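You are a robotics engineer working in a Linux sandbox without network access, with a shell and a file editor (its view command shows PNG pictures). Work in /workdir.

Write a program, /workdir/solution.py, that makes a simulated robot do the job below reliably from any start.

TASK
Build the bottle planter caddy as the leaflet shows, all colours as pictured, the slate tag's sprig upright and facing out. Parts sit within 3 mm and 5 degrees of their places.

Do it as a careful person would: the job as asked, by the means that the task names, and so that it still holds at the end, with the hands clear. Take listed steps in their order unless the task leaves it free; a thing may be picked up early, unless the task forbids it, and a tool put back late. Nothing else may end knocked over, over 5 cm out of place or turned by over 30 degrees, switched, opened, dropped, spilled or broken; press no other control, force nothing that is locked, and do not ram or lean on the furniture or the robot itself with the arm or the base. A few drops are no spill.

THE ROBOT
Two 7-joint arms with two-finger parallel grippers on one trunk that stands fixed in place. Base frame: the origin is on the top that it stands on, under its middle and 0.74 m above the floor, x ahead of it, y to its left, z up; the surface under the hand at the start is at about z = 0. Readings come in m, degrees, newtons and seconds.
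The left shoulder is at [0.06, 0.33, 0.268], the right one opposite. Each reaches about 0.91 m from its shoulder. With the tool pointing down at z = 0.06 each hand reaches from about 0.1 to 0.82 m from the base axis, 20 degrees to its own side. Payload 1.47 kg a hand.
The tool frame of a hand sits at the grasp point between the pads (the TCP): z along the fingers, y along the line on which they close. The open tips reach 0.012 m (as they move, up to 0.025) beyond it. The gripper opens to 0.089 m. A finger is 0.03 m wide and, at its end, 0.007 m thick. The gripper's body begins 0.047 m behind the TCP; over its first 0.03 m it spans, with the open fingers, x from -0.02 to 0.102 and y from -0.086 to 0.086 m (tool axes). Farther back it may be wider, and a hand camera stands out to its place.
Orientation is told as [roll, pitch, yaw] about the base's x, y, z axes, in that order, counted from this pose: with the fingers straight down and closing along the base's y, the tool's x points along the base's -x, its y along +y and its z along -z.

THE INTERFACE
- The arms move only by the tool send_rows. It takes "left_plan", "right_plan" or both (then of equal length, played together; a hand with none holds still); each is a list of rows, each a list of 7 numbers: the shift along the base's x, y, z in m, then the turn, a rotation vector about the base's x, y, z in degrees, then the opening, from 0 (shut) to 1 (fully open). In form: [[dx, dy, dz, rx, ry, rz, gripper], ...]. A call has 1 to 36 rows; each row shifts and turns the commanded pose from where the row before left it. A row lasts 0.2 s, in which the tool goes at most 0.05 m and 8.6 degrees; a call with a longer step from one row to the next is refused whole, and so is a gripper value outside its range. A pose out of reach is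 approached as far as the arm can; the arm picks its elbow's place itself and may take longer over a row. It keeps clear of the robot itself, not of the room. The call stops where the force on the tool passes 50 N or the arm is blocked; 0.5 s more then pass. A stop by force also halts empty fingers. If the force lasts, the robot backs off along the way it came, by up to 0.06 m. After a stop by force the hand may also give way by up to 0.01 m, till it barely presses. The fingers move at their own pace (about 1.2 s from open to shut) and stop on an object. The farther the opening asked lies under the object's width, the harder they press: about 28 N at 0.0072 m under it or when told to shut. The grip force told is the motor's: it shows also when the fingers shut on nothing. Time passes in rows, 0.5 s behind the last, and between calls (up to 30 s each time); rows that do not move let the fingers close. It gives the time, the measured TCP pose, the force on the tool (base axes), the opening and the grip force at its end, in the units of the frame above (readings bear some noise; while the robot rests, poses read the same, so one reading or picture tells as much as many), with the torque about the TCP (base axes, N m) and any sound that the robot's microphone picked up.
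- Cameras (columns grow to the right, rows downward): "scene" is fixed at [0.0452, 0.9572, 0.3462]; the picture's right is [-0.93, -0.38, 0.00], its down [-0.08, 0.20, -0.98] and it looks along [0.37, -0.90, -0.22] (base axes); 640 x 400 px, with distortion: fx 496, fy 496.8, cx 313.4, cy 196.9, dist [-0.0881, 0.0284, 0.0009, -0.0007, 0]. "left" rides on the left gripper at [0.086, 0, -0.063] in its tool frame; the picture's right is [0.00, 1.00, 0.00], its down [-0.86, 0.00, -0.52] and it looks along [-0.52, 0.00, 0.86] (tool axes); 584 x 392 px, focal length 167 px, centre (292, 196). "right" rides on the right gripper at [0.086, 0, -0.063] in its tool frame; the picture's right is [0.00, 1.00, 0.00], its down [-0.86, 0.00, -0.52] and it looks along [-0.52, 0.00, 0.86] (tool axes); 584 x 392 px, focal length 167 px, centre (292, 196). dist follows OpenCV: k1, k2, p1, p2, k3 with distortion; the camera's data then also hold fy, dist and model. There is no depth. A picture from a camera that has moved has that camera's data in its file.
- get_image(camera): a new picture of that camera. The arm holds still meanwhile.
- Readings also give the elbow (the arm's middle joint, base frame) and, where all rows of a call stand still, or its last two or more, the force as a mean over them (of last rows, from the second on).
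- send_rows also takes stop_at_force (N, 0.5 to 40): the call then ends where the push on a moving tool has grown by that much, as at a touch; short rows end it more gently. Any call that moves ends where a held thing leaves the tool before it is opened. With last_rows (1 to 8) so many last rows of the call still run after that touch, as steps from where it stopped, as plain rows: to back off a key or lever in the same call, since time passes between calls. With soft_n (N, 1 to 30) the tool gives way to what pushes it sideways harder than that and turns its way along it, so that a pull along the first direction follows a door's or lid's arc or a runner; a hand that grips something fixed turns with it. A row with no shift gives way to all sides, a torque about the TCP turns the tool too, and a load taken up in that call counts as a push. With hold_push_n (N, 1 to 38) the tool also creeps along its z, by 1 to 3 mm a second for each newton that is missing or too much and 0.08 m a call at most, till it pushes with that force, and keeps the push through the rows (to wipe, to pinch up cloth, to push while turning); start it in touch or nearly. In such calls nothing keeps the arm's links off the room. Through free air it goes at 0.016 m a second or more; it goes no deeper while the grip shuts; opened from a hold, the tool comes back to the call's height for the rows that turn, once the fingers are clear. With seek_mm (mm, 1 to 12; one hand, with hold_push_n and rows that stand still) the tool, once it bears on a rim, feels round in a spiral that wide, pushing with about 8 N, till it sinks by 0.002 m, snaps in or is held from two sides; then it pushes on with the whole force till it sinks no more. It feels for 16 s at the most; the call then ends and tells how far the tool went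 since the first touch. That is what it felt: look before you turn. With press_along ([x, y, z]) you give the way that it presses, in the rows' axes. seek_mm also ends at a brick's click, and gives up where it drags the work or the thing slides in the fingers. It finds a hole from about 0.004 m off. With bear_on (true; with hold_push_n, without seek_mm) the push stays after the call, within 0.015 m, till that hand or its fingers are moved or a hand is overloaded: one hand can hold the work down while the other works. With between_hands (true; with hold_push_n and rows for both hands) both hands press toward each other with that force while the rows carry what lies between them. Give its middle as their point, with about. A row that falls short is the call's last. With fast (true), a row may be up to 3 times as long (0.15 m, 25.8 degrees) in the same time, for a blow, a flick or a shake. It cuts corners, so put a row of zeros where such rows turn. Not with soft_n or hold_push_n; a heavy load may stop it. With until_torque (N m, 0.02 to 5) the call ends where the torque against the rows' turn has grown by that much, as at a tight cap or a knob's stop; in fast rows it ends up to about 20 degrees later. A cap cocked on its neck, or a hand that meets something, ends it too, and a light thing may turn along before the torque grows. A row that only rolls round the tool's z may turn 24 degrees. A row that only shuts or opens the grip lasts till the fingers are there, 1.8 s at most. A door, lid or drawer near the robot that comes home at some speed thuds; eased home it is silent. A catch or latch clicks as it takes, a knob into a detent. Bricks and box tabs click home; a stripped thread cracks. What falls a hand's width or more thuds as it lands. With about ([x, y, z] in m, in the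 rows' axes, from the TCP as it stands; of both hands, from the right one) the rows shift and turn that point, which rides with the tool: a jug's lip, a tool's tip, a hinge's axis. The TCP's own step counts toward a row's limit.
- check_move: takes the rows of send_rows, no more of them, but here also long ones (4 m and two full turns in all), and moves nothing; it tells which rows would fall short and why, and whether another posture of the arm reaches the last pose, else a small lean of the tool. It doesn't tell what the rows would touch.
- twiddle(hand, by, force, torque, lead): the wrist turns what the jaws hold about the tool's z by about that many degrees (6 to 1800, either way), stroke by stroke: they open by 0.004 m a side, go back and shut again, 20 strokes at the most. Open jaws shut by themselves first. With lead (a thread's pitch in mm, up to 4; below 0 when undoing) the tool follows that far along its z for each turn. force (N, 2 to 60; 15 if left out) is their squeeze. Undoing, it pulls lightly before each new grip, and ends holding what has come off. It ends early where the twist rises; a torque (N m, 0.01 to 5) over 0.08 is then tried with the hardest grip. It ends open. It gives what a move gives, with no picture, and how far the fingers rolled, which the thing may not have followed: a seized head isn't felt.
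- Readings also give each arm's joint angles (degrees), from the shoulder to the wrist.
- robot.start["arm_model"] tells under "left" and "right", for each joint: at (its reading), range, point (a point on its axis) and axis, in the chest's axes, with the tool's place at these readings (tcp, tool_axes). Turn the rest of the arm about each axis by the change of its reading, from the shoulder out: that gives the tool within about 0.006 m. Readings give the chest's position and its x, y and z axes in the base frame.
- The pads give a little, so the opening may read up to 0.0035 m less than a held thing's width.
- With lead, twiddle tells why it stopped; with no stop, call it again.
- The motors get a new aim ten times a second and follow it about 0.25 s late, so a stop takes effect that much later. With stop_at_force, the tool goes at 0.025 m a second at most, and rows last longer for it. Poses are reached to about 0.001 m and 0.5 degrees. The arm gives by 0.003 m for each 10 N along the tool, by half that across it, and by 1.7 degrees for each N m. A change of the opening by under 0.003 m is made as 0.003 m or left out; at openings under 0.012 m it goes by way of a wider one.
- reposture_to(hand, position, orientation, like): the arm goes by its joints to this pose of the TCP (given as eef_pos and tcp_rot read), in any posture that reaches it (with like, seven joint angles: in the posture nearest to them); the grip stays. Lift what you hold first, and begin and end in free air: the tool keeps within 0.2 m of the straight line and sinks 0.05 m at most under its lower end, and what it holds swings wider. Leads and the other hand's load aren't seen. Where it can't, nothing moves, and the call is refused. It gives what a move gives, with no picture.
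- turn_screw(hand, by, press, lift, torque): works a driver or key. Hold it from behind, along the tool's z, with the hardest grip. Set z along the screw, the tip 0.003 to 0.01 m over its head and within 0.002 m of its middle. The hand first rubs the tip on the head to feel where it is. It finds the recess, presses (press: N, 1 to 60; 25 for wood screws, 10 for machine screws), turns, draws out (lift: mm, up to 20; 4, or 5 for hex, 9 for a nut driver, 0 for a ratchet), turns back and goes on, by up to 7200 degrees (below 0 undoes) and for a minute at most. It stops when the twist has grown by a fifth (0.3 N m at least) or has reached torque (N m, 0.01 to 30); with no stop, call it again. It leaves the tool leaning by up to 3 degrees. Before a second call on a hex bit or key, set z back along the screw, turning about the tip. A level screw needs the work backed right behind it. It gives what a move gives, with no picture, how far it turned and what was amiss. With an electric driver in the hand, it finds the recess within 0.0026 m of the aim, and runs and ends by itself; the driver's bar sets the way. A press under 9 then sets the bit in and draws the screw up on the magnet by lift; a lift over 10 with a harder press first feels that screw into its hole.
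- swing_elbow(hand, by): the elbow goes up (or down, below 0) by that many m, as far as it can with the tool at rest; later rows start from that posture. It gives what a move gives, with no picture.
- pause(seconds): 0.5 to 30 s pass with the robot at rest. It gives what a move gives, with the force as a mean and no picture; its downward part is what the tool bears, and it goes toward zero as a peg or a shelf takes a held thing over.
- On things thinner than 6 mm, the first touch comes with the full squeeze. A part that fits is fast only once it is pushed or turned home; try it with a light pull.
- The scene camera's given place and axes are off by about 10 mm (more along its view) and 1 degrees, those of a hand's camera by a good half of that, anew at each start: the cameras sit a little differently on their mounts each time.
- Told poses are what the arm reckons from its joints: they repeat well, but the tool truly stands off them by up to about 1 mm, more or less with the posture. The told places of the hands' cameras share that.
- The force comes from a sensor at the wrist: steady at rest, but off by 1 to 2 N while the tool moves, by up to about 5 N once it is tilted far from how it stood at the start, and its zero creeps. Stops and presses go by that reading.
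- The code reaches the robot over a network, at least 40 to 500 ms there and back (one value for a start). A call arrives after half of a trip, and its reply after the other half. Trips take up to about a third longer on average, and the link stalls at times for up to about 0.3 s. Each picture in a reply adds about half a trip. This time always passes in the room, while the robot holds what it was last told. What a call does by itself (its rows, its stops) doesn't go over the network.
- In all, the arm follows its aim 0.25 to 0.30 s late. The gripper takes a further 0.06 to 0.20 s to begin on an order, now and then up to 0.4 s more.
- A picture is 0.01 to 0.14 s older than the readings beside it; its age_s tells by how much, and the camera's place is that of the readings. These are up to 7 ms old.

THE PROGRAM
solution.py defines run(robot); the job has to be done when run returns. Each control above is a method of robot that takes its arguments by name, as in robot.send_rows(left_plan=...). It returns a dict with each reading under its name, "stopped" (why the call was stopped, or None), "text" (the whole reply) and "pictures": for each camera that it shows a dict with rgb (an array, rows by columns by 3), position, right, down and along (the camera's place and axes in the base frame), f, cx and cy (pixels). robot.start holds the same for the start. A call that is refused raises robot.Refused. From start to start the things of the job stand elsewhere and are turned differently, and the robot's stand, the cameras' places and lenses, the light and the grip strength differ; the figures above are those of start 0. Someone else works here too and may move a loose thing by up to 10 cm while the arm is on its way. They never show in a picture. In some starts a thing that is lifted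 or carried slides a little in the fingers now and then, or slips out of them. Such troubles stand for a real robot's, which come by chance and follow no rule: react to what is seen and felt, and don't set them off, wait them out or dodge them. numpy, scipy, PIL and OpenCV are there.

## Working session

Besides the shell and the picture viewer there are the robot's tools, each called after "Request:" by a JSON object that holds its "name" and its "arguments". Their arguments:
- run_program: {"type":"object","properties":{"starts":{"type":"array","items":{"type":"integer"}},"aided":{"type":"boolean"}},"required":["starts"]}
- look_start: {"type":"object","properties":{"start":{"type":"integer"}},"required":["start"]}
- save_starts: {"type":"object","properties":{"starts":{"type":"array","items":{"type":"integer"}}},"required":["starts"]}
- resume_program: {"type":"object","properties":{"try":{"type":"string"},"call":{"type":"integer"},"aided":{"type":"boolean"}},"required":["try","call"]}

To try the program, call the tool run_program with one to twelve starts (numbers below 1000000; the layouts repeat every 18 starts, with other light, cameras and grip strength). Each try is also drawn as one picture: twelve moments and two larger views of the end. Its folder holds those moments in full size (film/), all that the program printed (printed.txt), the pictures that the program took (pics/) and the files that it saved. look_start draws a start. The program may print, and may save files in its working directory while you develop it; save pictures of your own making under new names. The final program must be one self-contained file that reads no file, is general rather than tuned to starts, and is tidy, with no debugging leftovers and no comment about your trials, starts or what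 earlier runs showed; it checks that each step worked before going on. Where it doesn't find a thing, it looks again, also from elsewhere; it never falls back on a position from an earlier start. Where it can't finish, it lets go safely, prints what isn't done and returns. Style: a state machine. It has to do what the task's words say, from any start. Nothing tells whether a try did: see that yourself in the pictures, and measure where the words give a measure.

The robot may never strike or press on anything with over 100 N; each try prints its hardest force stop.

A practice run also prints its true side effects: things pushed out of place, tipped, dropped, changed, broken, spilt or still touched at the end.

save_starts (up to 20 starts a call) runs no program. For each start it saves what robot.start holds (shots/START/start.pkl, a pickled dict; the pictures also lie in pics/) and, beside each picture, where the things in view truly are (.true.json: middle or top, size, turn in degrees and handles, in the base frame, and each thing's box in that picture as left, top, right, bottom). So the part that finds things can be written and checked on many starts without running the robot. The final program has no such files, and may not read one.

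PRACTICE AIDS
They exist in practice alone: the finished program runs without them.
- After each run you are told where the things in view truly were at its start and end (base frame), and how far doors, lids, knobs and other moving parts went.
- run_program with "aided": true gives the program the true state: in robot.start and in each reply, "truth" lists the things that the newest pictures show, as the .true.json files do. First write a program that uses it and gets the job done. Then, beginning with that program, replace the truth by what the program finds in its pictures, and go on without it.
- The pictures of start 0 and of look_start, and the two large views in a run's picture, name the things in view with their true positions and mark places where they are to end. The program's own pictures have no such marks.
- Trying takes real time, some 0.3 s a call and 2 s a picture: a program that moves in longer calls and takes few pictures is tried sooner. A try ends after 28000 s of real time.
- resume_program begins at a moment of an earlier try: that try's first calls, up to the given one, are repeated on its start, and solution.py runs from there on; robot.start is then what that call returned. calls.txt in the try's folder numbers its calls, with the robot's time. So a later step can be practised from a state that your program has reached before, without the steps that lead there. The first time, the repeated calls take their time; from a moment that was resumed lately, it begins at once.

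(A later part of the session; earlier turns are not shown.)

```bash
cd /workdir/dev; cat p3_vision.py
```

```text
# ------------------------------------------------------------------------------- pictures

MOUNT_ERROR = np.r_[[6 * MM] * 3, np.radians([0.6] * 3)]


class Camera:
    """A hand camera: how it truly sits against its told place, and its colour cast."""

    def __init__(self):
        self.error = np.eye(4)
        self.cast = np.zeros(3, np.float32)


class View:
    """One picture, with the tool's pose and the fingers' opening when it was taken."""

    def __init__(self, camera, picture, tool, width):
        self.camera, self.rgb, self.tool, self.width = camera, picture['rgb'], tool, width
        axes = Rotation.from_matrix(np.array([picture[key] for key in ('right', 'down', 'along')]).T)
        self.told = pose(axes.as_matrix(), picture['position'])
        self.lens = np.array([[picture['f'], 0, picture['cx'] - 0.5], [0, picture['f'], picture['cy'] - 0.5], [0, 0, 1]])
        self.light = ((self.rgb / 255.0) ** 2.2).astype(np.float32)
        self.smooth = cv2.GaussianBlur(self.light, (0, 0), 0.7) + 0.002
        self.matched = None, None
        self.load = ()

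    @property
    def pose(self):
        return self.told @ self.camera.error

    @property
    def eye(self):
        return self.pose[:3, 3]

    def project(self, points):
        """Pixels and depths of points in the base frame."""
        scaled = apply(inverse(self.pose), points) @ self.lens.T
        return scaled[..., :2] / np.maximum(scaled[..., 2:], 0.01), scaled[..., 2]

    def homography(self, origin, across, down):
        """Maps the cells of a plane, given by its origin and two steps, to pixels."""
        return self.lens @ self.pose[:3, :3].T @ np.array([across, down, origin - self.eye]).T

    def silhouette(self, solids, frame, margin=0):
        mask = np.zeros(self.rgb.shape[:2], np.uint8)
        for solid in solids:
            pixels, depth = self.project(apply(frame, solid.corners))
            if depth.max() > 0.02:
                cv2.fillConvexPoly(mask, cv2.convexHull(np.int32(pixels * 8)), 1, shift=3)
        return cv2.dilate(mask, np.ones((2 * margin + 1,) * 2, np.uint8)) > 0

    def clear(self, blockers=()):
        """The pixels that neither the gripper, its load nor one of the given parts covers."""
        covered = self.silhouette(fingers(self.width) + HAND_BODY[:1], self.tool, 3)
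        for part in (*self.load, *blockers):
            covered |= self.silhouette(part.shape.solids, part.pose, 2)
        return ~covered

    def table_light(self):
        """The log colours of the brighter pixels that lie where the table is."""
        grid = np.mgrid[0.04:0.5:0.01, -0.35:0.35:0.01, 0:1].reshape(3, -1).T + (0, self.eye[1], 0)
        pixels = self.project(grid)[0]
        colours = np.log(sample(self.smooth, pixels[sample(self.clear(), pixels)]))
        return colours[colours[:, 1] >= np.percentile(colours[:, 1], 55)] if len(colours) else np.zeros((1, 3))

    def likeness(self, colour):
        """How well each pixel matches one of COLOURS, from 0 to 1."""
        if self.matched[0] != colour:
            self.matched = colour, self.match(colour)
        return self.matched[1]

    def match(self, colour):
        path, half_width, (darkest, brightest) = COLOURS[colour]
        light = self.smooth * np.exp(-self.camera.cast - max(float(np.median(self.table_light()[:, 1])), -1.6))
        peak = np.maximum(np.maximum(light[..., 0], light[..., 1]), light[..., 2])
        red, green, blue = cv2.split(np.log(light + 0.15 * peak[..., None]))
        stray = np.inf
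        for (u0, v0), (u1, v1) in zip(path, path[1:]):
            u, v, du, dv = red - green - u0, blue - green - v0, u1 - u0, v1 - v0
            along = np.clip((u * du + v * dv) / (du * du + dv * dv), 0, 1)
            stray = np.minimum(stray, ((u - along * du) ** 2 + (v - along * dv) ** 2) / half_width ** 2)
        stray += ((np.log(peak) - np.clip(np.log(peak), darkest, brightest)) / 0.3) ** 2
        return 1 / (1 + stray * stray * stray)


def sample(image, pixels):
    """The image's values at the nearest pixels; zero outside it."""
    columns, rows = np.rint(pixels).astype(int).T
    inside = (columns >= 0) & (columns < image.shape[1]) & (rows >= 0) & (rows < image.shape[0])
    values = np.zeros((len(pixels), *image.shape[2:]), image.dtype)
    values[inside] = image[rows[inside], columns[inside]]
    return values


def warp(image, homography, size):
    """Resamples a picture on a plane.  What lies behind the camera comes out as zero."""
    result = cv2.warpPerspective(image, homography, size, flags=cv2.WARP_INVERSE_MAP | cv2.INTER_LINEAR)
    a, b, c = homography[2]
    result[a * np.arange(size[0]) + c < -b * np.arange(size[1])[:, None]] = 0
    return result


def balance_colour(camera, views):
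    """Takes the camera's colour cast from the table, which is nearly white."""
    casts = []
    for view in views:
        colours = view.table_light()
        colours = colours[colours.max(1) < -0.05]
        if len(colours) > 50:
            casts.append(np.median(colours - colours[:, 1:2], axis=0))
    if casts:
        camera.cast = np.median(casts, axis=0).astype(np.float32)


def table_features(view):
    """Distinct spots in a picture that is redrawn as from above: their places, rays and looks."""
    sift, cell, cells = cv2.SIFT_create(900, contrastThreshold=0.015, enable_precise_upscale=True), 2 * MM, 440
    corner = view.eye[:2] - cells * cell / 2
    plane = view.homography(np.r_[corner, 0], (cell, 0, 0), (0, cell, 0))
    free = cv2.erode(np.uint8(view.clear()), np.ones((15, 15)), borderValue=0)
    grey = warp(cv2.cvtColor(view.rgb, cv2.COLOR_RGB2GRAY), plane, (cells, cells))
    keys = list({key.pt: key for key in sift.detect(grey, warp(free, plane, (cells, cells)))}.values())
    for key in keys:
        key.angle = 0
    keys, looks = sift.compute(grey, keys)
    spots = np.array([(*key.pt, 1) for key in keys]).reshape(-1, 3)
    return corner + cell * spots[:, :2], unit(spots @ (inverse(view.lens) @ plane).T), looks


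def calibrate_on_features(camera, views):
    """Finds the camera's mounting error at which the rays to matching features meet."""
    matches = []
    for (one, (places, rays, looks)), (other, (other_places, other_rays, other_looks)) in itertools.combinations(
            [(view, table_features(view)) for view in views], 2):
        baseline = (other.eye - one.eye)[:2]
        if np.linalg.norm(baseline) < 0.4 and min(len(places), len(other_places)) > 10:
            parallax = places[:, None] - other_places
            lengthwise = np.clip(parallax @ baseline / (baseline @ baseline + 1e-9), 0, 0.5)
            plausible = np.linalg.norm(parallax - lengthwise[..., None] * baseline, axis=2) < 0.035
            matches += [(one.told, other.told, rays[pair[0].queryIdx], other_rays[pair[0].trainIdx])
                        for pair in cv2.BFMatcher().knnMatch(looks, other_looks, k=2, mask=np.uint8(plausible))
                        if len(pair) == 2 and pair[0].distance < min(0.6 * pair[1].distance, 200)]
    if len(matches) < 50:
        return
    first, second, first_rays, second_rays = map(np.array, zip(*matches))

    def misses(error, tolerance):
        a, b = first @ nudge(error), second @ nudge(error)
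        ray_a, ray_b = np.einsum('nij,nj->ni', a[:, :3, :3], first_rays), np.einsum('nij,nj->ni', b[:, :3, :3], second_rays)
        normal_a, normal_b = (np.cross(b[:, :3, 3] - a[:, :3, 3], ray) for ray in (ray_a, ray_b))
        pixels = views[0].lens[0, 0] * np.sum(normal_a * ray_b, 1) / np.sqrt(np.sum(normal_a ** 2 + normal_b ** 2, 1))
        return np.r_[pixels / np.hypot(pixels, tolerance), error / MOUNT_ERROR]

    error = np.zeros(6)
    for tolerance in (5, 2, 1, 0.5):
        error = least_squares(misses, error, x_scale=0.01, args=(tolerance,)).x
    camera.error = nudge(error)


# ------------------------------------------------------------------------- finding a part

CELL = 3 * MM
LEAST_MERIT = 0.06
DOUBTS = {BASE: [shift(0, 16 * MM, 0) @ turn('z', 180)], BOARD: [turn('z', -20), turn('z', 20)]}


class Area:
    """A grid of square cells on the table; rows run along x and columns along y."""

    def __init__(self, low, high, cell=CELL):
        self.low, self.cell = np.array(low, float), cell
        self.counts = tuple(int(n) for n in np.ceil((np.array(high) - self.low) / cell))
        self.x, self.y = self.low[:, None, None] + np.indices(self.counts) * cell

    def picture(self, view, image, height):
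        plane = view.homography(np.r_[self.low, height], (0, self.cell, 0), (self.cell, 0, 0))
        return warp(image, plane, self.counts[::-1])

    def points(self, height):
        return np.dstack([self.x, self.y, np.full(self.counts, height)])


class ColourCloud:
    """For each place in an area, the share of the views that show a given colour there."""

    def __init__(self, views, colour, area, blockers=()):
        self.area, self.layers, self.sources = area, {}, []
        for view in views:
            away = np.hypot(area.x - view.eye[0], area.y - view.eye[1]) / view.eye[2]
            if away.min() < 1:
                clear = np.float32(view.clear(blockers))
                self.sources.append((view, np.dstack([view.likeness(colour) * clear, clear]),
                                     np.float32(np.exp(-(away / 0.7) ** 2))[..., None]))

    def layer(self, height):
        key = round(height / (2 * MM))
        if key not in self.layers:
            total = np.zeros((*self.area.counts, 2), np.float32)
            for view, image, weight in self.sources:
                total += self.area.picture(view, image, key * 2 * MM) * weight
            self.layers[key] = (total[..., 0] / (total[..., 1] + 0.05)) ** 2
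        return self.layers[key]


def stencil(kind, frame, height):
    """A kernel for one level of a posed part: positive inside it and negative just outside."""
    reach = np.ceil((kind.shape.size + 15 * MM) / CELL) * CELL
    points = apply(inverse(frame), Area((-reach, -reach), (reach + CELL / 2,) * 2).points(height))
    distance = kind.shape.distance(points)
    inside, outside = distance < 0.5 * MM, (distance > 4 * MM) & (distance < 13 * MM)
    if kind is BASE:
        holes = np.any([np.hypot(points[..., 0] - x, points[..., 1] - y) < 26 * MM for x, y in POCKETS], axis=0)
        inside, outside = inside & ~holes, outside | holes
    return np.float32(inside / max(inside.sum(), 1) - outside / max(outside.sum(), 1))


def proposals(kind, cloud):
    """The poses, best first, at which the part's shape matches the colour cloud."""
    found = []
    for rest in kind.rests:
        middle = apply(rest, kind.shape.middle[None])[0]
        rest = shift(-middle[0], -middle[1], 0) @ rest
        heights = apply(rest, kind.shape.corners)[:, 2]
        top, tall = heights.max() - MM, np.ptp(heights)
        upright = abs(rest[2, 2]) > 0.99
        levels = ([top] if tall < 0.04 or upright and kind in (CUP, NECK) else top - tall * np.array([0.15, 0.35, 0.55]))
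        step = 360 if kind.round and upright else 4 if kind.shape.size > 0.12 else 12
        best, best_yaw = np.full(cloud.area.counts, -1.0), np.zeros(cloud.area.counts)
        for yaw in range(0, 180 if len(kind.twins) == 2 and upright else 360, step):
            frame = turn('z', yaw) @ rest
            score = np.mean([cv2.filter2D(cloud.layer(z), -1, stencil(kind, frame, z), borderType=cv2.BORDER_CONSTANT)
                             for z in levels], axis=0)
            best_yaw[score > best] = yaw
            best = np.maximum(best, score)
        peaks = np.argwhere((best == ndimage.maximum_filter(best, 13)) & (best > 0.06))
        for cell in sorted(map(tuple, peaks), key=lambda cell: -best[cell])[:4]:
            found.append((best[cell], shift(cloud.area.x[cell], cloud.area.y[cell], 0) @ turn('z', best_yaw[cell]) @ rest))
    return [frame for _, frame in sorted(found, key=lambda item: -item[0])]


# ------------------------------------------------------------------------ measuring a part

def edge_equations(view, clear, shape, frame, window):
    """Looks for each model edge in the picture, within a window across it.

    Returns the edge points, how many pixels each moves across its edge for a shift of the point,
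    how many pixels the edge that was found lies off, and how distinct it is (0 to 1).
    """
    samples = shape.outline(apply(inverse(frame), view.eye[None])[0])
    points, tangents = apply(frame, samples[:, :3]), samples[:, 3:] @ frame[:3, :3].T
    pixels, depth = view.project(points)
    seen = sample(clear, pixels) & (depth > 0.03) & (angle_between(tangents, points - view.eye) % 170 > 10)
    points, tangents, pixels, depth = points[seen], tangents[seen], pixels[seen], depth[seen]
    if not len(points):
        return np.zeros((0, 3)), np.zeros((0, 3)), np.zeros(0), np.zeros(0)
    along = unit(view.project(points + 0.1 * MM * tangents)[0] - pixels)
    across = np.c_[-along[:, 1], along[:, 0]]
    slopes = np.stack([np.sum((view.project(points + 0.01 * MM * axis)[0] - pixels) * across, 1)
                       for axis in np.eye(3)], 1) / (0.01 * MM)
    reach = np.clip(window * np.linalg.norm(slopes, axis=1), 1.2, 14)[:, None]
    offsets = np.arange(-np.ceil(reach.max()) - 2, np.ceil(reach.max()) + 2.1, 0.25)
    probes = np.float32(pixels[:, None] + offsets[:, None] * across[:, None])
    profile = sum(cv2.remap(view.light, np.float32(probes + side * along[:, None]), None, cv2.INTER_CUBIC,
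                            borderMode=cv2.BORDER_REPLICATE) for side in (-1, 0, 1)) / 3
    steep = np.linalg.norm(ndimage.gaussian_filter1d(profile, 2.2, axis=1, order=1), axis=2)
    contrast = 4 * steep / (np.linalg.norm(ndimage.gaussian_filter1d(profile, 4, axis=1), axis=2) + 0.03)
    distinct = contrast ** 2 / (contrast ** 2 + 0.1 ** 2)
    peak = (steep >= np.roll(steep, 1, 1)) & (steep >= np.roll(steep, -1, 1)) & (np.abs(offsets) <= reach)
    merit = peak * distinct * np.exp(-0.5 * (offsets / reach) ** 2)
    rows, best = np.arange(len(points)), np.clip(merit.argmax(1), 1, len(offsets) - 2)
    before, at, after = (steep[rows, best + i] for i in (-1, 0, 1))
    found = offsets[best] + 0.125 * (before - after) / np.minimum(before - 2 * at + after, -1e-9)
    return points, slopes, found, np.where(merit.max(1) > 0, distinct[rows, best], 0)


def fit(shape, frame, views, spread, window=5 * MM, blockers=(), about=None, cameras=()):
    """Refines a pose until the shape's edges lie on those in the pictures.

    spread tells how far the pose may plausibly be off: three shifts (mm) and three turns (degrees)
    in the frame `about`, by default a level one in the shape's middle.  The mounts of the listed
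    cameras are refined too.
    Returns the pose and the share of the edge samples that the pictures confirm.
    """
    if about is None:
        about = shift(*apply(frame, shape.middle[None])[0]) @ turn('z', np.degrees(np.arctan2(frame[1, 0], frame[0, 0])))
    axes, pivot = about[:3, :3], about[:3, 3]
    stiffness = np.concatenate([np.multiply(spread, [MM] * 3 + [np.pi / 180] * 3)] + [MOUNT_ERROR / 2] * len(cameras)) ** -2
    moved, support = np.zeros(len(stiffness)), 0.0
    clears = [view.clear([part for part in blockers if hides(part, view, shape, frame)]) for view in views]
    for width in np.r_[np.geomspace(window, 0.7 * MM, 5), 0.7 * MM]:
        jacobians, misses, weights, scales = [], [], [], []
        for view, clear in zip(views, clears):
            points, slopes, found, distinct = edge_equations(view, clear, shape, frame, width)
            blocks = [slopes @ axes, np.cross(points - pivot, slopes) @ axes]
            for camera in cameras:
                own = -view.pose[:3, :3] * (view.camera is camera)
                blocks += [slopes @ own, np.cross(points - view.eye, slopes) @ own]
            jacobians.append(np.hstack(blocks))
            misses.append(found)
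            weights.append(distinct)
            scales.append(np.maximum(0.3, 0.3 * width * np.linalg.norm(slopes, axis=1)))
        if sum(map(len, misses)) < 12:
            return frame, 0.0
        jacobian, miss, weight, tolerance = map(np.concatenate, (jacobians, misses, weights, scales))
        step = np.zeros(len(stiffness))
        for attempt in range(6):
            loose = tolerance * (3 if attempt < 2 else 1)
            trust = weight / (loose ** 2 + (miss - jacobian @ step) ** 2) / 6
            step = np.linalg.solve(jacobian.T @ (trust[:, None] * jacobian) + np.diag(stiffness),
                                   jacobian.T @ (trust * miss) - stiffness * moved)
        moved += step
        frame = shift(*pivot) @ nudge(np.r_[axes @ step[:3], axes @ step[3:6]]) @ shift(*-pivot) @ frame
        pivot = pivot + axes @ step[:3]
        for i, camera in enumerate(cameras, 1):
            camera.error = camera.error @ nudge(step[6 * i:6 * i + 6])
        support = np.mean(weight * (np.abs(miss - jacobian @ step) < 0.7))
    return frame, support


def hides(part, view, shape, frame):
    """Whether the part lies between the camera and some of the shape."""
    if part.pose is None:
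        return False
    targets = apply(frame, shape.skin[::7])
    steps = np.arange(0.01, 0.25, 0.008)[:, None, None]
    rays = targets + steps * unit(view.eye - targets)
    return part.shape.distance(apply(inverse(part.pose), rays)).min() < 0


def colour_match(part, frame, views, blockers=()):
    """The share of the part's colour inside its silhouette, less that just outside it."""
    sums = np.zeros((2, 2))
    for view in views:
        clear = view.clear([other for other in blockers if hides(other, view, part.shape, frame)])
        inside = view.silhouette(part.shape.solids, frame)
        band = view.silhouette(part.shape.solids, frame, 5) & ~view.silhouette(part.shape.solids, frame, 1)
        likeness = view.likeness(part.colour)
        sums += [(likeness[mask & clear].sum(), np.sum(mask & clear)) for mask in (inside, band)]
    shares = sums[:, 0] / np.maximum(sums[:, 1], 30)
    return shares[0] - 0.7 * shares[1]


def best_views(views, point, count):
    """The views that show a point from nearest by."""
    showing = [view for view in views if view.project(point[None])[1][0] > 0.03
               and sample(view.clear(), view.project(point[None])[0])[0]]
    return sorted(showing, key=lambda view: np.linalg.norm(view.eye - point))[:count]


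# ------------------------------------------------------------------ telling the parts apart

def measure(part, frame, views, blockers=(), reach=8):
    """Fits a loose part near a pose.  Returns the pose and how well the pictures bear it out."""
    spread = (reach, reach, 5, 12, 5, reach) if part.kind is HANDLE else (reach, reach, 1, 0.5, 0.5, reach)
    frame, support = fit(part.shape, frame, views, spread, blockers=blockers)
    return frame, support * colour_match(part, frame, views, blockers)


def overlap(part, frame, other):
    core = part.shape.middle + 0.6 * (part.shape.skin - part.shape.middle)
    return other.shape.distance(apply(inverse(other.pose) @ frame, core)).min() < 0


def locate(missing, views, area, known):
    """Gives each missing part the best place in the area that no other part has taken."""
    candidates = []
    for colour in dict.fromkeys(part.colour for part in missing):
        cloud = ColourCloud(views, colour, area, known)
        for part in {part.kind: part for part in missing if part.colour == colour}.values():
            for frame in proposals(part.kind, cloud)[:10]:
                near = best_views(views, apply(frame, part.shape.middle[None])[0], 6)
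                tries = [measure(part, frame @ doubt, near, known) for doubt in [np.eye(4), *DOUBTS.get(part.kind, ())]]
                frame, merit = max(tries, key=lambda tried: tried[1])
                if merit > LEAST_MERIT:
                    frame, merit = measure(part, frame, near, known)
                candidates.append((merit, part, frame))
    known = list(known)
    for merit, example, frame in sorted(candidates, key=lambda candidate: -candidate[0]):
        alike = [part for part in missing if (part.kind, part.colour) == (example.kind, example.colour) and part.pose is None]
        if alike and merit > max(LEAST_MERIT, 0.4 * alike[0].merit) and not any(overlap(example, frame, other) for other in known):
            alike[0].pose, alike[0].merit = frame, alike[0].merit or merit
            known.append(alike[0])
    return candidates


def sprig_shows(frame, view):
    """Whether light marks stand out on the upper part of the tag's front face."""
    face = apply(frame, np.mgrid[-16:17, -2.5:-2:1, 28:45].reshape(3, -1).T * MM)
    shades = np.log(sample(view.smooth, view.project(face)[0]).mean(1) + 1e-3)
    return np.percentile(shades, 85) - np.percentile(shades, 15) > 0.5


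# ---------------------------------------------------------------------- everything else

def stereo_points(one, other, masks):
    """The points that two views agree on, where the pictures show some texture."""
    baseline, focal, size, farthest = other.eye - one.eye, 150.0, 480, 0.5
    across = unit(baseline)
    down = unit(np.cross(-UP, across))
    axes = np.array([across, down, np.cross(across, down)]).T
    lens = np.array([[focal, 0, size / 2], [0, focal, size / 2], [0, 0, 1]])
    greys, frees = [], []
    for view, mask in zip((one, other), masks):
        mapping = view.lens @ view.pose[:3, :3].T @ axes @ inverse(lens)
        shade = warp(np.log(view.smooth.mean(2) + 0.01), mapping, (size, size))
        frees.append(cv2.erode(warp(np.uint8(mask), mapping, (size, size)), np.ones((5, 5))) > 0)
        greys.append(shade)
    span = focal * np.linalg.norm(baseline)
    least, count = int(span / farthest), 16 * int(np.ceil(span * (1 / 0.13 - 1 / farthest) / 16))
    padded = [np.pad(np.uint8(np.clip(180 + 50 * (grey - np.median(grey[free])), 0, 255)), ((0, 0), (least + count, 0)))
              for grey, free in zip(greys, frees)]
    matcher = cv2.StereoSGBM_create(least, count, 5, P1=200, P2=1200, disp12MaxDiff=1, preFilterCap=20,
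                                    uniquenessRatio=15, speckleWindowSize=60, speckleRange=1, mode=cv2.STEREO_SGBM_MODE_HH4)
    disparity = matcher.compute(*padded)[:, least + count:] / 16
    textured = cv2.blur(np.abs(cv2.Sobel(greys[0], cv2.CV_32F, 1, 0)), (3, 3)) > 0.25
    rows, columns = np.nonzero((disparity > least) & frees[0] & textured)
    disparity = disparity[rows, columns]
    shared = sample(frees[1], np.c_[columns - disparity, rows])
    rays = np.c_[columns, rows, np.ones(len(rows))] @ (axes @ inverse(lens)).T
    return (one.eye + rays * (span / disparity)[:, None])[shared]


def height_map(views, area, parts):
    """The height of whatever stands in each cell besides the parts, where several pairs of views agree on it."""
    votes = np.zeros((*area.counts, int(0.33 / area.cell)), np.uint8)
    masks = {view: view.clear(parts) for view in views}
    for one, other in itertools.combinations(views, 2):
        if 0.05 < np.linalg.norm(one.eye - other.eye) < 0.2:
            points = stereo_points(one, other, (masks[one], masks[other]))
            cells = np.rint((points - (*area.low, 0)) / area.cell).astype(int)
            hit = np.zeros(votes.shape, bool)
            hit[tuple(cells[np.all((cells >= 0) & (cells < votes.shape), axis=1)].T)] = True
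            votes += hit
    solid = votes >= 2
    solid[..., :3] = False
    lumps = ndimage.label(ndimage.binary_dilation(solid))[0]
    solid &= np.bincount(lumps[solid], minlength=lumps.max() + 1)[lumps] >= 25
    density = ndimage.gaussian_filter(np.float32(votes), 0.7)
    solid &= density > 0.55 * ndimage.maximum_filter(density, 5)
    return np.max(solid * np.arange(solid.shape[2]), axis=2) * area.cell
```

```bash
cd /workdir/dev; cat p4_scene.py p5_arm.py p6_plan.py
```

```text
# ------------------------------------------------------------------------------ the scene

BENCH = (-0.03, -0.55), (0.72, 1.0)
BACK_WALL = 0.76
ARM_FOOT_RADIUS = 66 * MM
TALLEST_LOOSE = 85 * MM


class Scene:
    """Everything that the hands must keep clear of: the parts, the arms' feet and a map of the rest."""

    def __init__(self, parts, feet):
        self.parts, self.feet = parts, feet
        self.area = Area((-0.15, -0.75), (0.8, 1.1), 6 * MM)
        self.gaps = np.ones((1, 1, 1), np.float32)

    def known(self, *besides):
        return [part for part in self.parts if part.pose is not None and part not in besides]

    def map_the_rest(self, views):
        heights = height_map(views, self.area, self.known())
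        for x, y in self.feet:
            heights[np.hypot(self.area.x - x, self.area.y - y) < 0.11] = 0
        heights = np.maximum(heights, ndimage.maximum_filter(heights * (heights > 0.15), 5))
        empty = np.arange(0.5, 75) * self.area.cell > heights[..., None]
        self.gaps = np.float32(ndimage.distance_transform_edt(empty, sampling=self.area.cell))

    def gap(self, points, *besides):
        """How far each point is from the nearest obstacle, up to 5 cm.

        The table and the arms' feet are known exactly, so a gap to them counts fivefold.
        """
        flat = points.reshape(-1, 3)
        gap = ndimage.map_coordinates(self.gaps, (flat - (*self.area.low, 0)).T / self.area.cell, order=1, mode='nearest')
        gap = np.minimum(np.minimum(gap, 0.05), np.minimum(5 * flat[:, 2], BACK_WALL - flat[:, 0]))
        for x, y in self.feet:
            gap = np.minimum(gap, 5 * np.maximum(np.hypot(flat[:, 0] - x, flat[:, 1] - y) - ARM_FOOT_RADIUS, flat[:, 2] - 0.2))
        for part in self.known(*besides):
            corners = apply(part.pose, part.shape.corners)
            near = np.arange(len(flat))
            for axis in (2, 1, 0):
                values = flat[near, axis]
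                near = near[(values > corners[:, axis].min() - 0.05) & (values < corners[:, axis].max() + 0.05)]
            gap[near] = np.minimum(gap[near], part.shape.distance(apply(inverse(part.pose), flat[near])))
        return gap.reshape(points.shape[:-1])


# -------------------------------------------------------------------------------- the arm

class Trouble(Exception):
    """A step did not go as planned."""


def resample(poses, length, degrees):
    """Evenly spaced poses along a path, without its first pose."""
    poses = np.array(poses)
    rotations = Rotation.from_matrix(poses[:, :3, :3])
    efforts = np.maximum(np.linalg.norm(np.diff(poses[:, :3, 3], axis=0), axis=1) / length,
                         np.degrees((rotations[1:] * rotations[:-1].inv()).magnitude()) / degrees)
    marks = np.r_[0, np.cumsum(efforts + 1e-9)]
    wanted = np.linspace(0, marks[-1], int(np.ceil(marks[-1])) + 1)[1:]
    return stack(Slerp(marks, rotations)(wanted), np.array([np.interp(wanted, marks, axis) for axis in poses[:, :3, 3].T]).T)


class Arm:
    """One arm.  Its stations are polar: radius and azimuth about its foot, height, the tool's
    spin against the azimuth (0 to 360 spans the wrist's range) and two angles of lean."""

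    LONGEST = 0.635

    def __init__(self, robot, name):
        self.robot, self.name, self.side = robot, name, 1 if name == 'left' else -1
        self.shoulder = np.add(robot.start['arm_model'][name]['point'][0], robot.start['chest position'])
        self.camera = Camera()
        self.opening = FULL_OPENING
        self.refused = []
        self.read(robot.start)

    def read(self, reply):
        self.pose = shift(*reply[f'{self.name}_eef_pos']) @ turn('xyz', reply[f'{self.name}_tcp_rot']) @ TOOL_DOWN
        self.width = reply[f'{self.name}_grip_width']
        self.force = np.array(reply[f'{self.name}_ft_force'])
        self.joints = np.array(reply[f'{self.name}_joint angles'])

    # Geometry

    def stations(self, poses, spin_near=180):
        offset = poses[:, :2, 3] - self.shoulder[:2]
        azimuth = np.degrees(np.arctan2(offset[:, 1], offset[:, 0]))
        local = Rotation.from_rotvec(np.outer(-azimuth, UP), degrees=True).as_matrix() @ (poses @ TOOL_DOWN)[:, :3, :3]
        lean = unit(np.cross(UP, local[:, :, 2])) * angle_between(UP, local[:, :, 2])[:, None]
        spun = Rotation.from_rotvec(-lean, degrees=True).as_matrix() @ local
        spin = (np.degrees(np.arctan2(spun[:, 1, 0], spun[:, 0, 0])) - spin_near + 180) % 360 + spin_near - 180
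        return np.c_[np.linalg.norm(offset, axis=1), azimuth, poses[:, 2, 3], spin, lean[:, :2]]

    def poses(self, stations):
        radius, azimuth, height, spin, *lean = np.array(stations, float).T
        swing, tilt, roll = (Rotation.from_rotvec(vectors, degrees=True) for vectors in
                             (np.outer(azimuth, UP), np.c_[lean[0], lean[1], 0 * spin], np.outer(spin, UP)))
        return stack(swing * tilt * roll, swing.apply(np.c_[radius, 0 * radius, height]) + (*self.shoulder[:2], 0)) @ TOOL_DOWN

    @property
    def station(self):
        return self.stations(self.pose[None], 180 + self.side * self.joints[6])[0]

    def wrists(self, poses):
        """Where the wrist's middle lies for these tool poses, with the elbow upright."""
        along = poses[:, :3, 2]
        flange = poses[:, :3, 3] - 0.247 * along
        inward = unit((self.shoulder - poses[:, :3, 3]) * (1, 1, 0))
        return flange + 0.076 * unit(inward - along * np.sum(inward * along, 1, keepdims=True))

    def within_reach(self, poses):
        """The poses, drawn in toward the shoulder where the arm is too short for them."""
        offset = self.wrists(poses) - self.shoulder
        excess = np.hypot(offset[:, 0], offset[:, 1]) - np.sqrt(np.maximum(self.LONGEST ** 2 - offset[:, 2] ** 2, 0))
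        drawn = poses.copy()
        drawn[:, :3, 3] -= np.maximum(excess, 0)[:, None] * unit(offset * (1, 1, 0))
        return drawn

    def sweep(self, start, end):
        """Closely spaced poses between two stations."""
        span = np.abs(np.subtract(end, start))
        count = int(max(span / (0.015, 2.5, 0.015, 6, 4, 4))) + 2
        return self.within_reach(self.poses(np.linspace(start, end, count)))

    # Motion

    def rows(self, poses):
        steps = [difference(before, after) for before, after in zip([self.pose, *poses], poses)]
        return [[*map(float, np.r_[step[:3], np.degrees(step[3:])]), float(self.opening / FULL_OPENING)] for step in steps]

    def can_follow(self, legs):
        """Asks the robot whether it could follow these legs from where it is.  Remembers where not."""
        poses = np.concatenate([resample(leg, 0.15, 35) for leg in legs])[:36]
        rows = np.array(self.rows(poses))
        allowed = (np.cumsum(np.linalg.norm(rows[:, :3], axis=1)) < 3.9) & (np.cumsum(np.linalg.norm(rows[:, 3:6], axis=1)) < 700)
        text = self.robot.check_move(**{f'{self.name}_plan': rows[allowed].tolist()})['text']
        short = re.search(r'short: rows? (\d+)', text)
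        if short:
            self.refused.append(poses[int(short.group(1)) - 1])
        return not short

    def send(self, path, step, **options):
        """Follows a path from the present pose.  Returns why the robot stopped, if it did."""
        rows = self.rows(resample([self.pose, *path], step, 7))
        for first in range(0, len(rows), 36):
            reply = self.robot.send_rows(**{f'{self.name}_plan': rows[first:first + 36]}, **options)
            self.read(reply)
            if reply['stopped']:
                return reply['stopped']
        return None

    def move(self, path, step=40 * MM, **options):
        """Follows a path to its end."""
        stopped = self.send(path, step, **options)
        miss = difference(self.pose, path[-1])
        if stopped or np.linalg.norm(miss[:3]) > 6 * MM or np.linalg.norm(miss[3:]) > np.radians(3):
            self.refused.append(path[-1])
            raise Trouble(f'the {self.name} hand did not arrive ({stopped or "out of reach"})')

    def settle(self, goal, point=np.eye(4), tolerance=0.3 * MM):
        """Corrects the pose until a point that rides with the tool is where the goal puts it."""
        for _ in range(4):
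            miss = difference(self.pose @ point, goal @ point)
            if np.linalg.norm(miss[:2]) < tolerance and abs(miss[2]) < MM and np.linalg.norm(miss[3:]) < np.radians(0.4):
                break
            self.move([goal], 5 * MM)

    def open_to(self, opening):
        self.opening = float(np.clip(opening, 0, FULL_OPENING))
        self.send([self.pose], MM)

    def look(self):
        picture = self.robot.get_image(camera=self.name)['pictures'][self.name]
        return View(self.camera, picture, self.pose, self.width)


# ------------------------------------------------------------------------------- planning

BITE = 10 * MM
RELEASE_PLAY = 9 * MM
TRAVEL_GAP = 22 * MM


class Grip:
    """A way to hold a part: the tool's pose in the part's frame and the fingers' opening before they shut."""

    def __init__(self, hold, lean, play):
        self.tool = hold.frame @ turn('y', lean) @ TOOL_DOWN @ shift(0, 0, BITE - tip_reach(hold.width))
        self.width, self.opening = hold.width, min(hold.width + 2 * play, FULL_OPENING)
        self.cost = hold.cost + 0.5 * (play < 5 * MM)


@functools.lru_cache(maxsize=None)
def grips(kind):
    """The grips at which only the pads touch the part."""
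    every = [Grip(hold, lean, play) for hold in kind.holds for lean in hold.leans for play in (8 * MM, 3.5 * MM)]
    return [grip for grip in every if kind.shape.distance(apply(grip.tool, BODY_SKIN)).min() > 8 * MM]


def pose_costs(scene, arm, tools, opening, *besides):
    """How awkward each tool pose is for the arm; infinite where it is out of reach or not clear."""
    stations, wrists = arm.stations(tools), arm.wrists(tools)
    lean, stretch = np.hypot(*stations[:, 4:].T), np.linalg.norm(wrists - arm.shoulder, axis=1)
    possible = (lean < 55) & (np.abs(tools[:, 2, 1]) < 0.6) & (stretch > 0.09) & (stretch < arm.LONGEST) & (np.abs(stations[:, 1]) < 130)
    gaps = np.zeros((len(tools), 1))
    if possible.any():
        found = scene.gap(apply(tools[possible], hand_skin(opening)), *besides)
        gaps = np.zeros((len(tools), found.shape[1]))
        gaps[possible] = found
    least = np.minimum(gaps.min(1), scene.gap(wrists, *besides) - 0.03)
    to_other = np.hypot(tools[:, 0, 3] - arm.shoulder[0], tools[:, 1, 3] + arm.shoulder[1])
    excesses = (lean / 30, (np.abs(stations[:, 3] - 180) - 140) / 35, (stretch - 0.58) / 0.05, (0.2 - stretch) / 0.05,
                (0.32 - to_other) / 0.1, (15 * MM - least) / (7 * MM))
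    costs = np.sum(np.maximum(excesses, 0) ** 2, axis=0) + 10 * np.mean(np.maximum(1 - gaps / 0.03, 0), axis=1)
    for refused in arm.refused:
        apart = np.linalg.norm(tools[:, :2, 3] - refused[:2, 3], axis=1) / 0.08
        costs += 3 * np.exp(-apart ** 2 - np.sum((tools[:, :3, :3] - refused[:3, :3]) ** 2, axis=(1, 2)) / 0.3)
    return np.where(possible & (least > 1.5 * MM), costs, np.inf)


class Transfer:
    """One way to bring a part to its goal: the arm, the grip, and which twins of the part are taken and set down."""

    def __init__(self, cost, arm, grip, taken, placed):
        self.cost, self.arm, self.grip, self.taken, self.placed = cost, arm, grip, taken, placed


def transfers(scene, arms, part, start, goal):
    """The best transfer for each arm and grip, cheapest first."""
    found, twins = [], part.kind.twins
    for arm, grip in itertools.product(arms, grips(part.kind)):
        picks, places = start @ twins @ grip.tool, goal @ twins @ grip.tool
        if max(picks[:, 2, 2].min(), places[:, 2, 2].min()) > -0.57:
            continue
        pick_costs = pose_costs(scene, arm, picks, grip.opening, part) + 20 * (picks[:, 2, 1] * part.kind.round) ** 2
        if np.isinf(pick_costs).all():
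            continue
        pick_spins, place_spins = arm.stations(picks)[:, 3], arm.stations(places)[:, 3]
        costs = ((pick_costs + np.abs(pick_spins - arm.station[3]) / 500)[:, None] + np.abs(pick_spins[:, None] - place_spins) / 500
                 + pose_costs(scene, arm, places, grip.width + RELEASE_PLAY, part))
        taken, placed = np.unravel_index(costs.argmin(), costs.shape)
        if np.isfinite(costs.min()):
            found.append(Transfer(costs.min() + grip.cost + 0.5 * (arm is not arms[0]), arm, grip, twins[taken], twins[placed]))
    return sorted(found, key=lambda transfer: transfer.cost)


def route(scene, arm, start, goal, skin, *besides):
    """The lowest clear way between two stations, as legs up, across and down; None if there is none."""
    lowest = max(start[2], goal[2])
    for height, inward in itertools.product(np.arange(lowest, max(lowest + 0.01, 0.46), 0.02), (False, True)):
        corners = np.array([start, start, (start + goal) / 2, goal, goal])
        corners[1:4, 2] = height
        corners[2, 0] = 0.33 if inward else corners[2, 0]
        up, first, second, down = (arm.sweep(a, b) for a, b in zip(corners, corners[1:]))
        across = np.concatenate([first, second])
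        points = apply(across, skin)
        if (points[..., 2].min() > TALLEST_LOOSE + 10 * MM and scene.gap(points, *besides).min() > TRAVEL_GAP
                and scene.gap(arm.wrists(across), *besides).min() > 0.049
                and all(scene.gap(apply(leg, skin), *besides).min() > 0 for leg in (up[1:], down[:-1]))):
            return [leg for leg in (up, across, down) if np.ptp(leg, axis=0).max() > MM]
    return None


def better_place_for_base(scene, arms, parts):
    """A place near by to which to slide the base, if the tag or the handle can't be fitted where it lies."""
    base = parts[0]

    def outlook(frame):
        future = copy.copy(scene)
        future.parts = [copy.copy(part) for part in parts]
        future.parts[0].pose, cost = frame, 0
        for part in future.parts[1:]:
            if part.kind in (TAG, HANDLE) and part.pose is not None:
                cost += min([option.cost for option in transfers(future, arms, part, part.pose, frame @ part.seat)] + [20])
            part.pose = frame @ part.seat
        return cost

    return None
```

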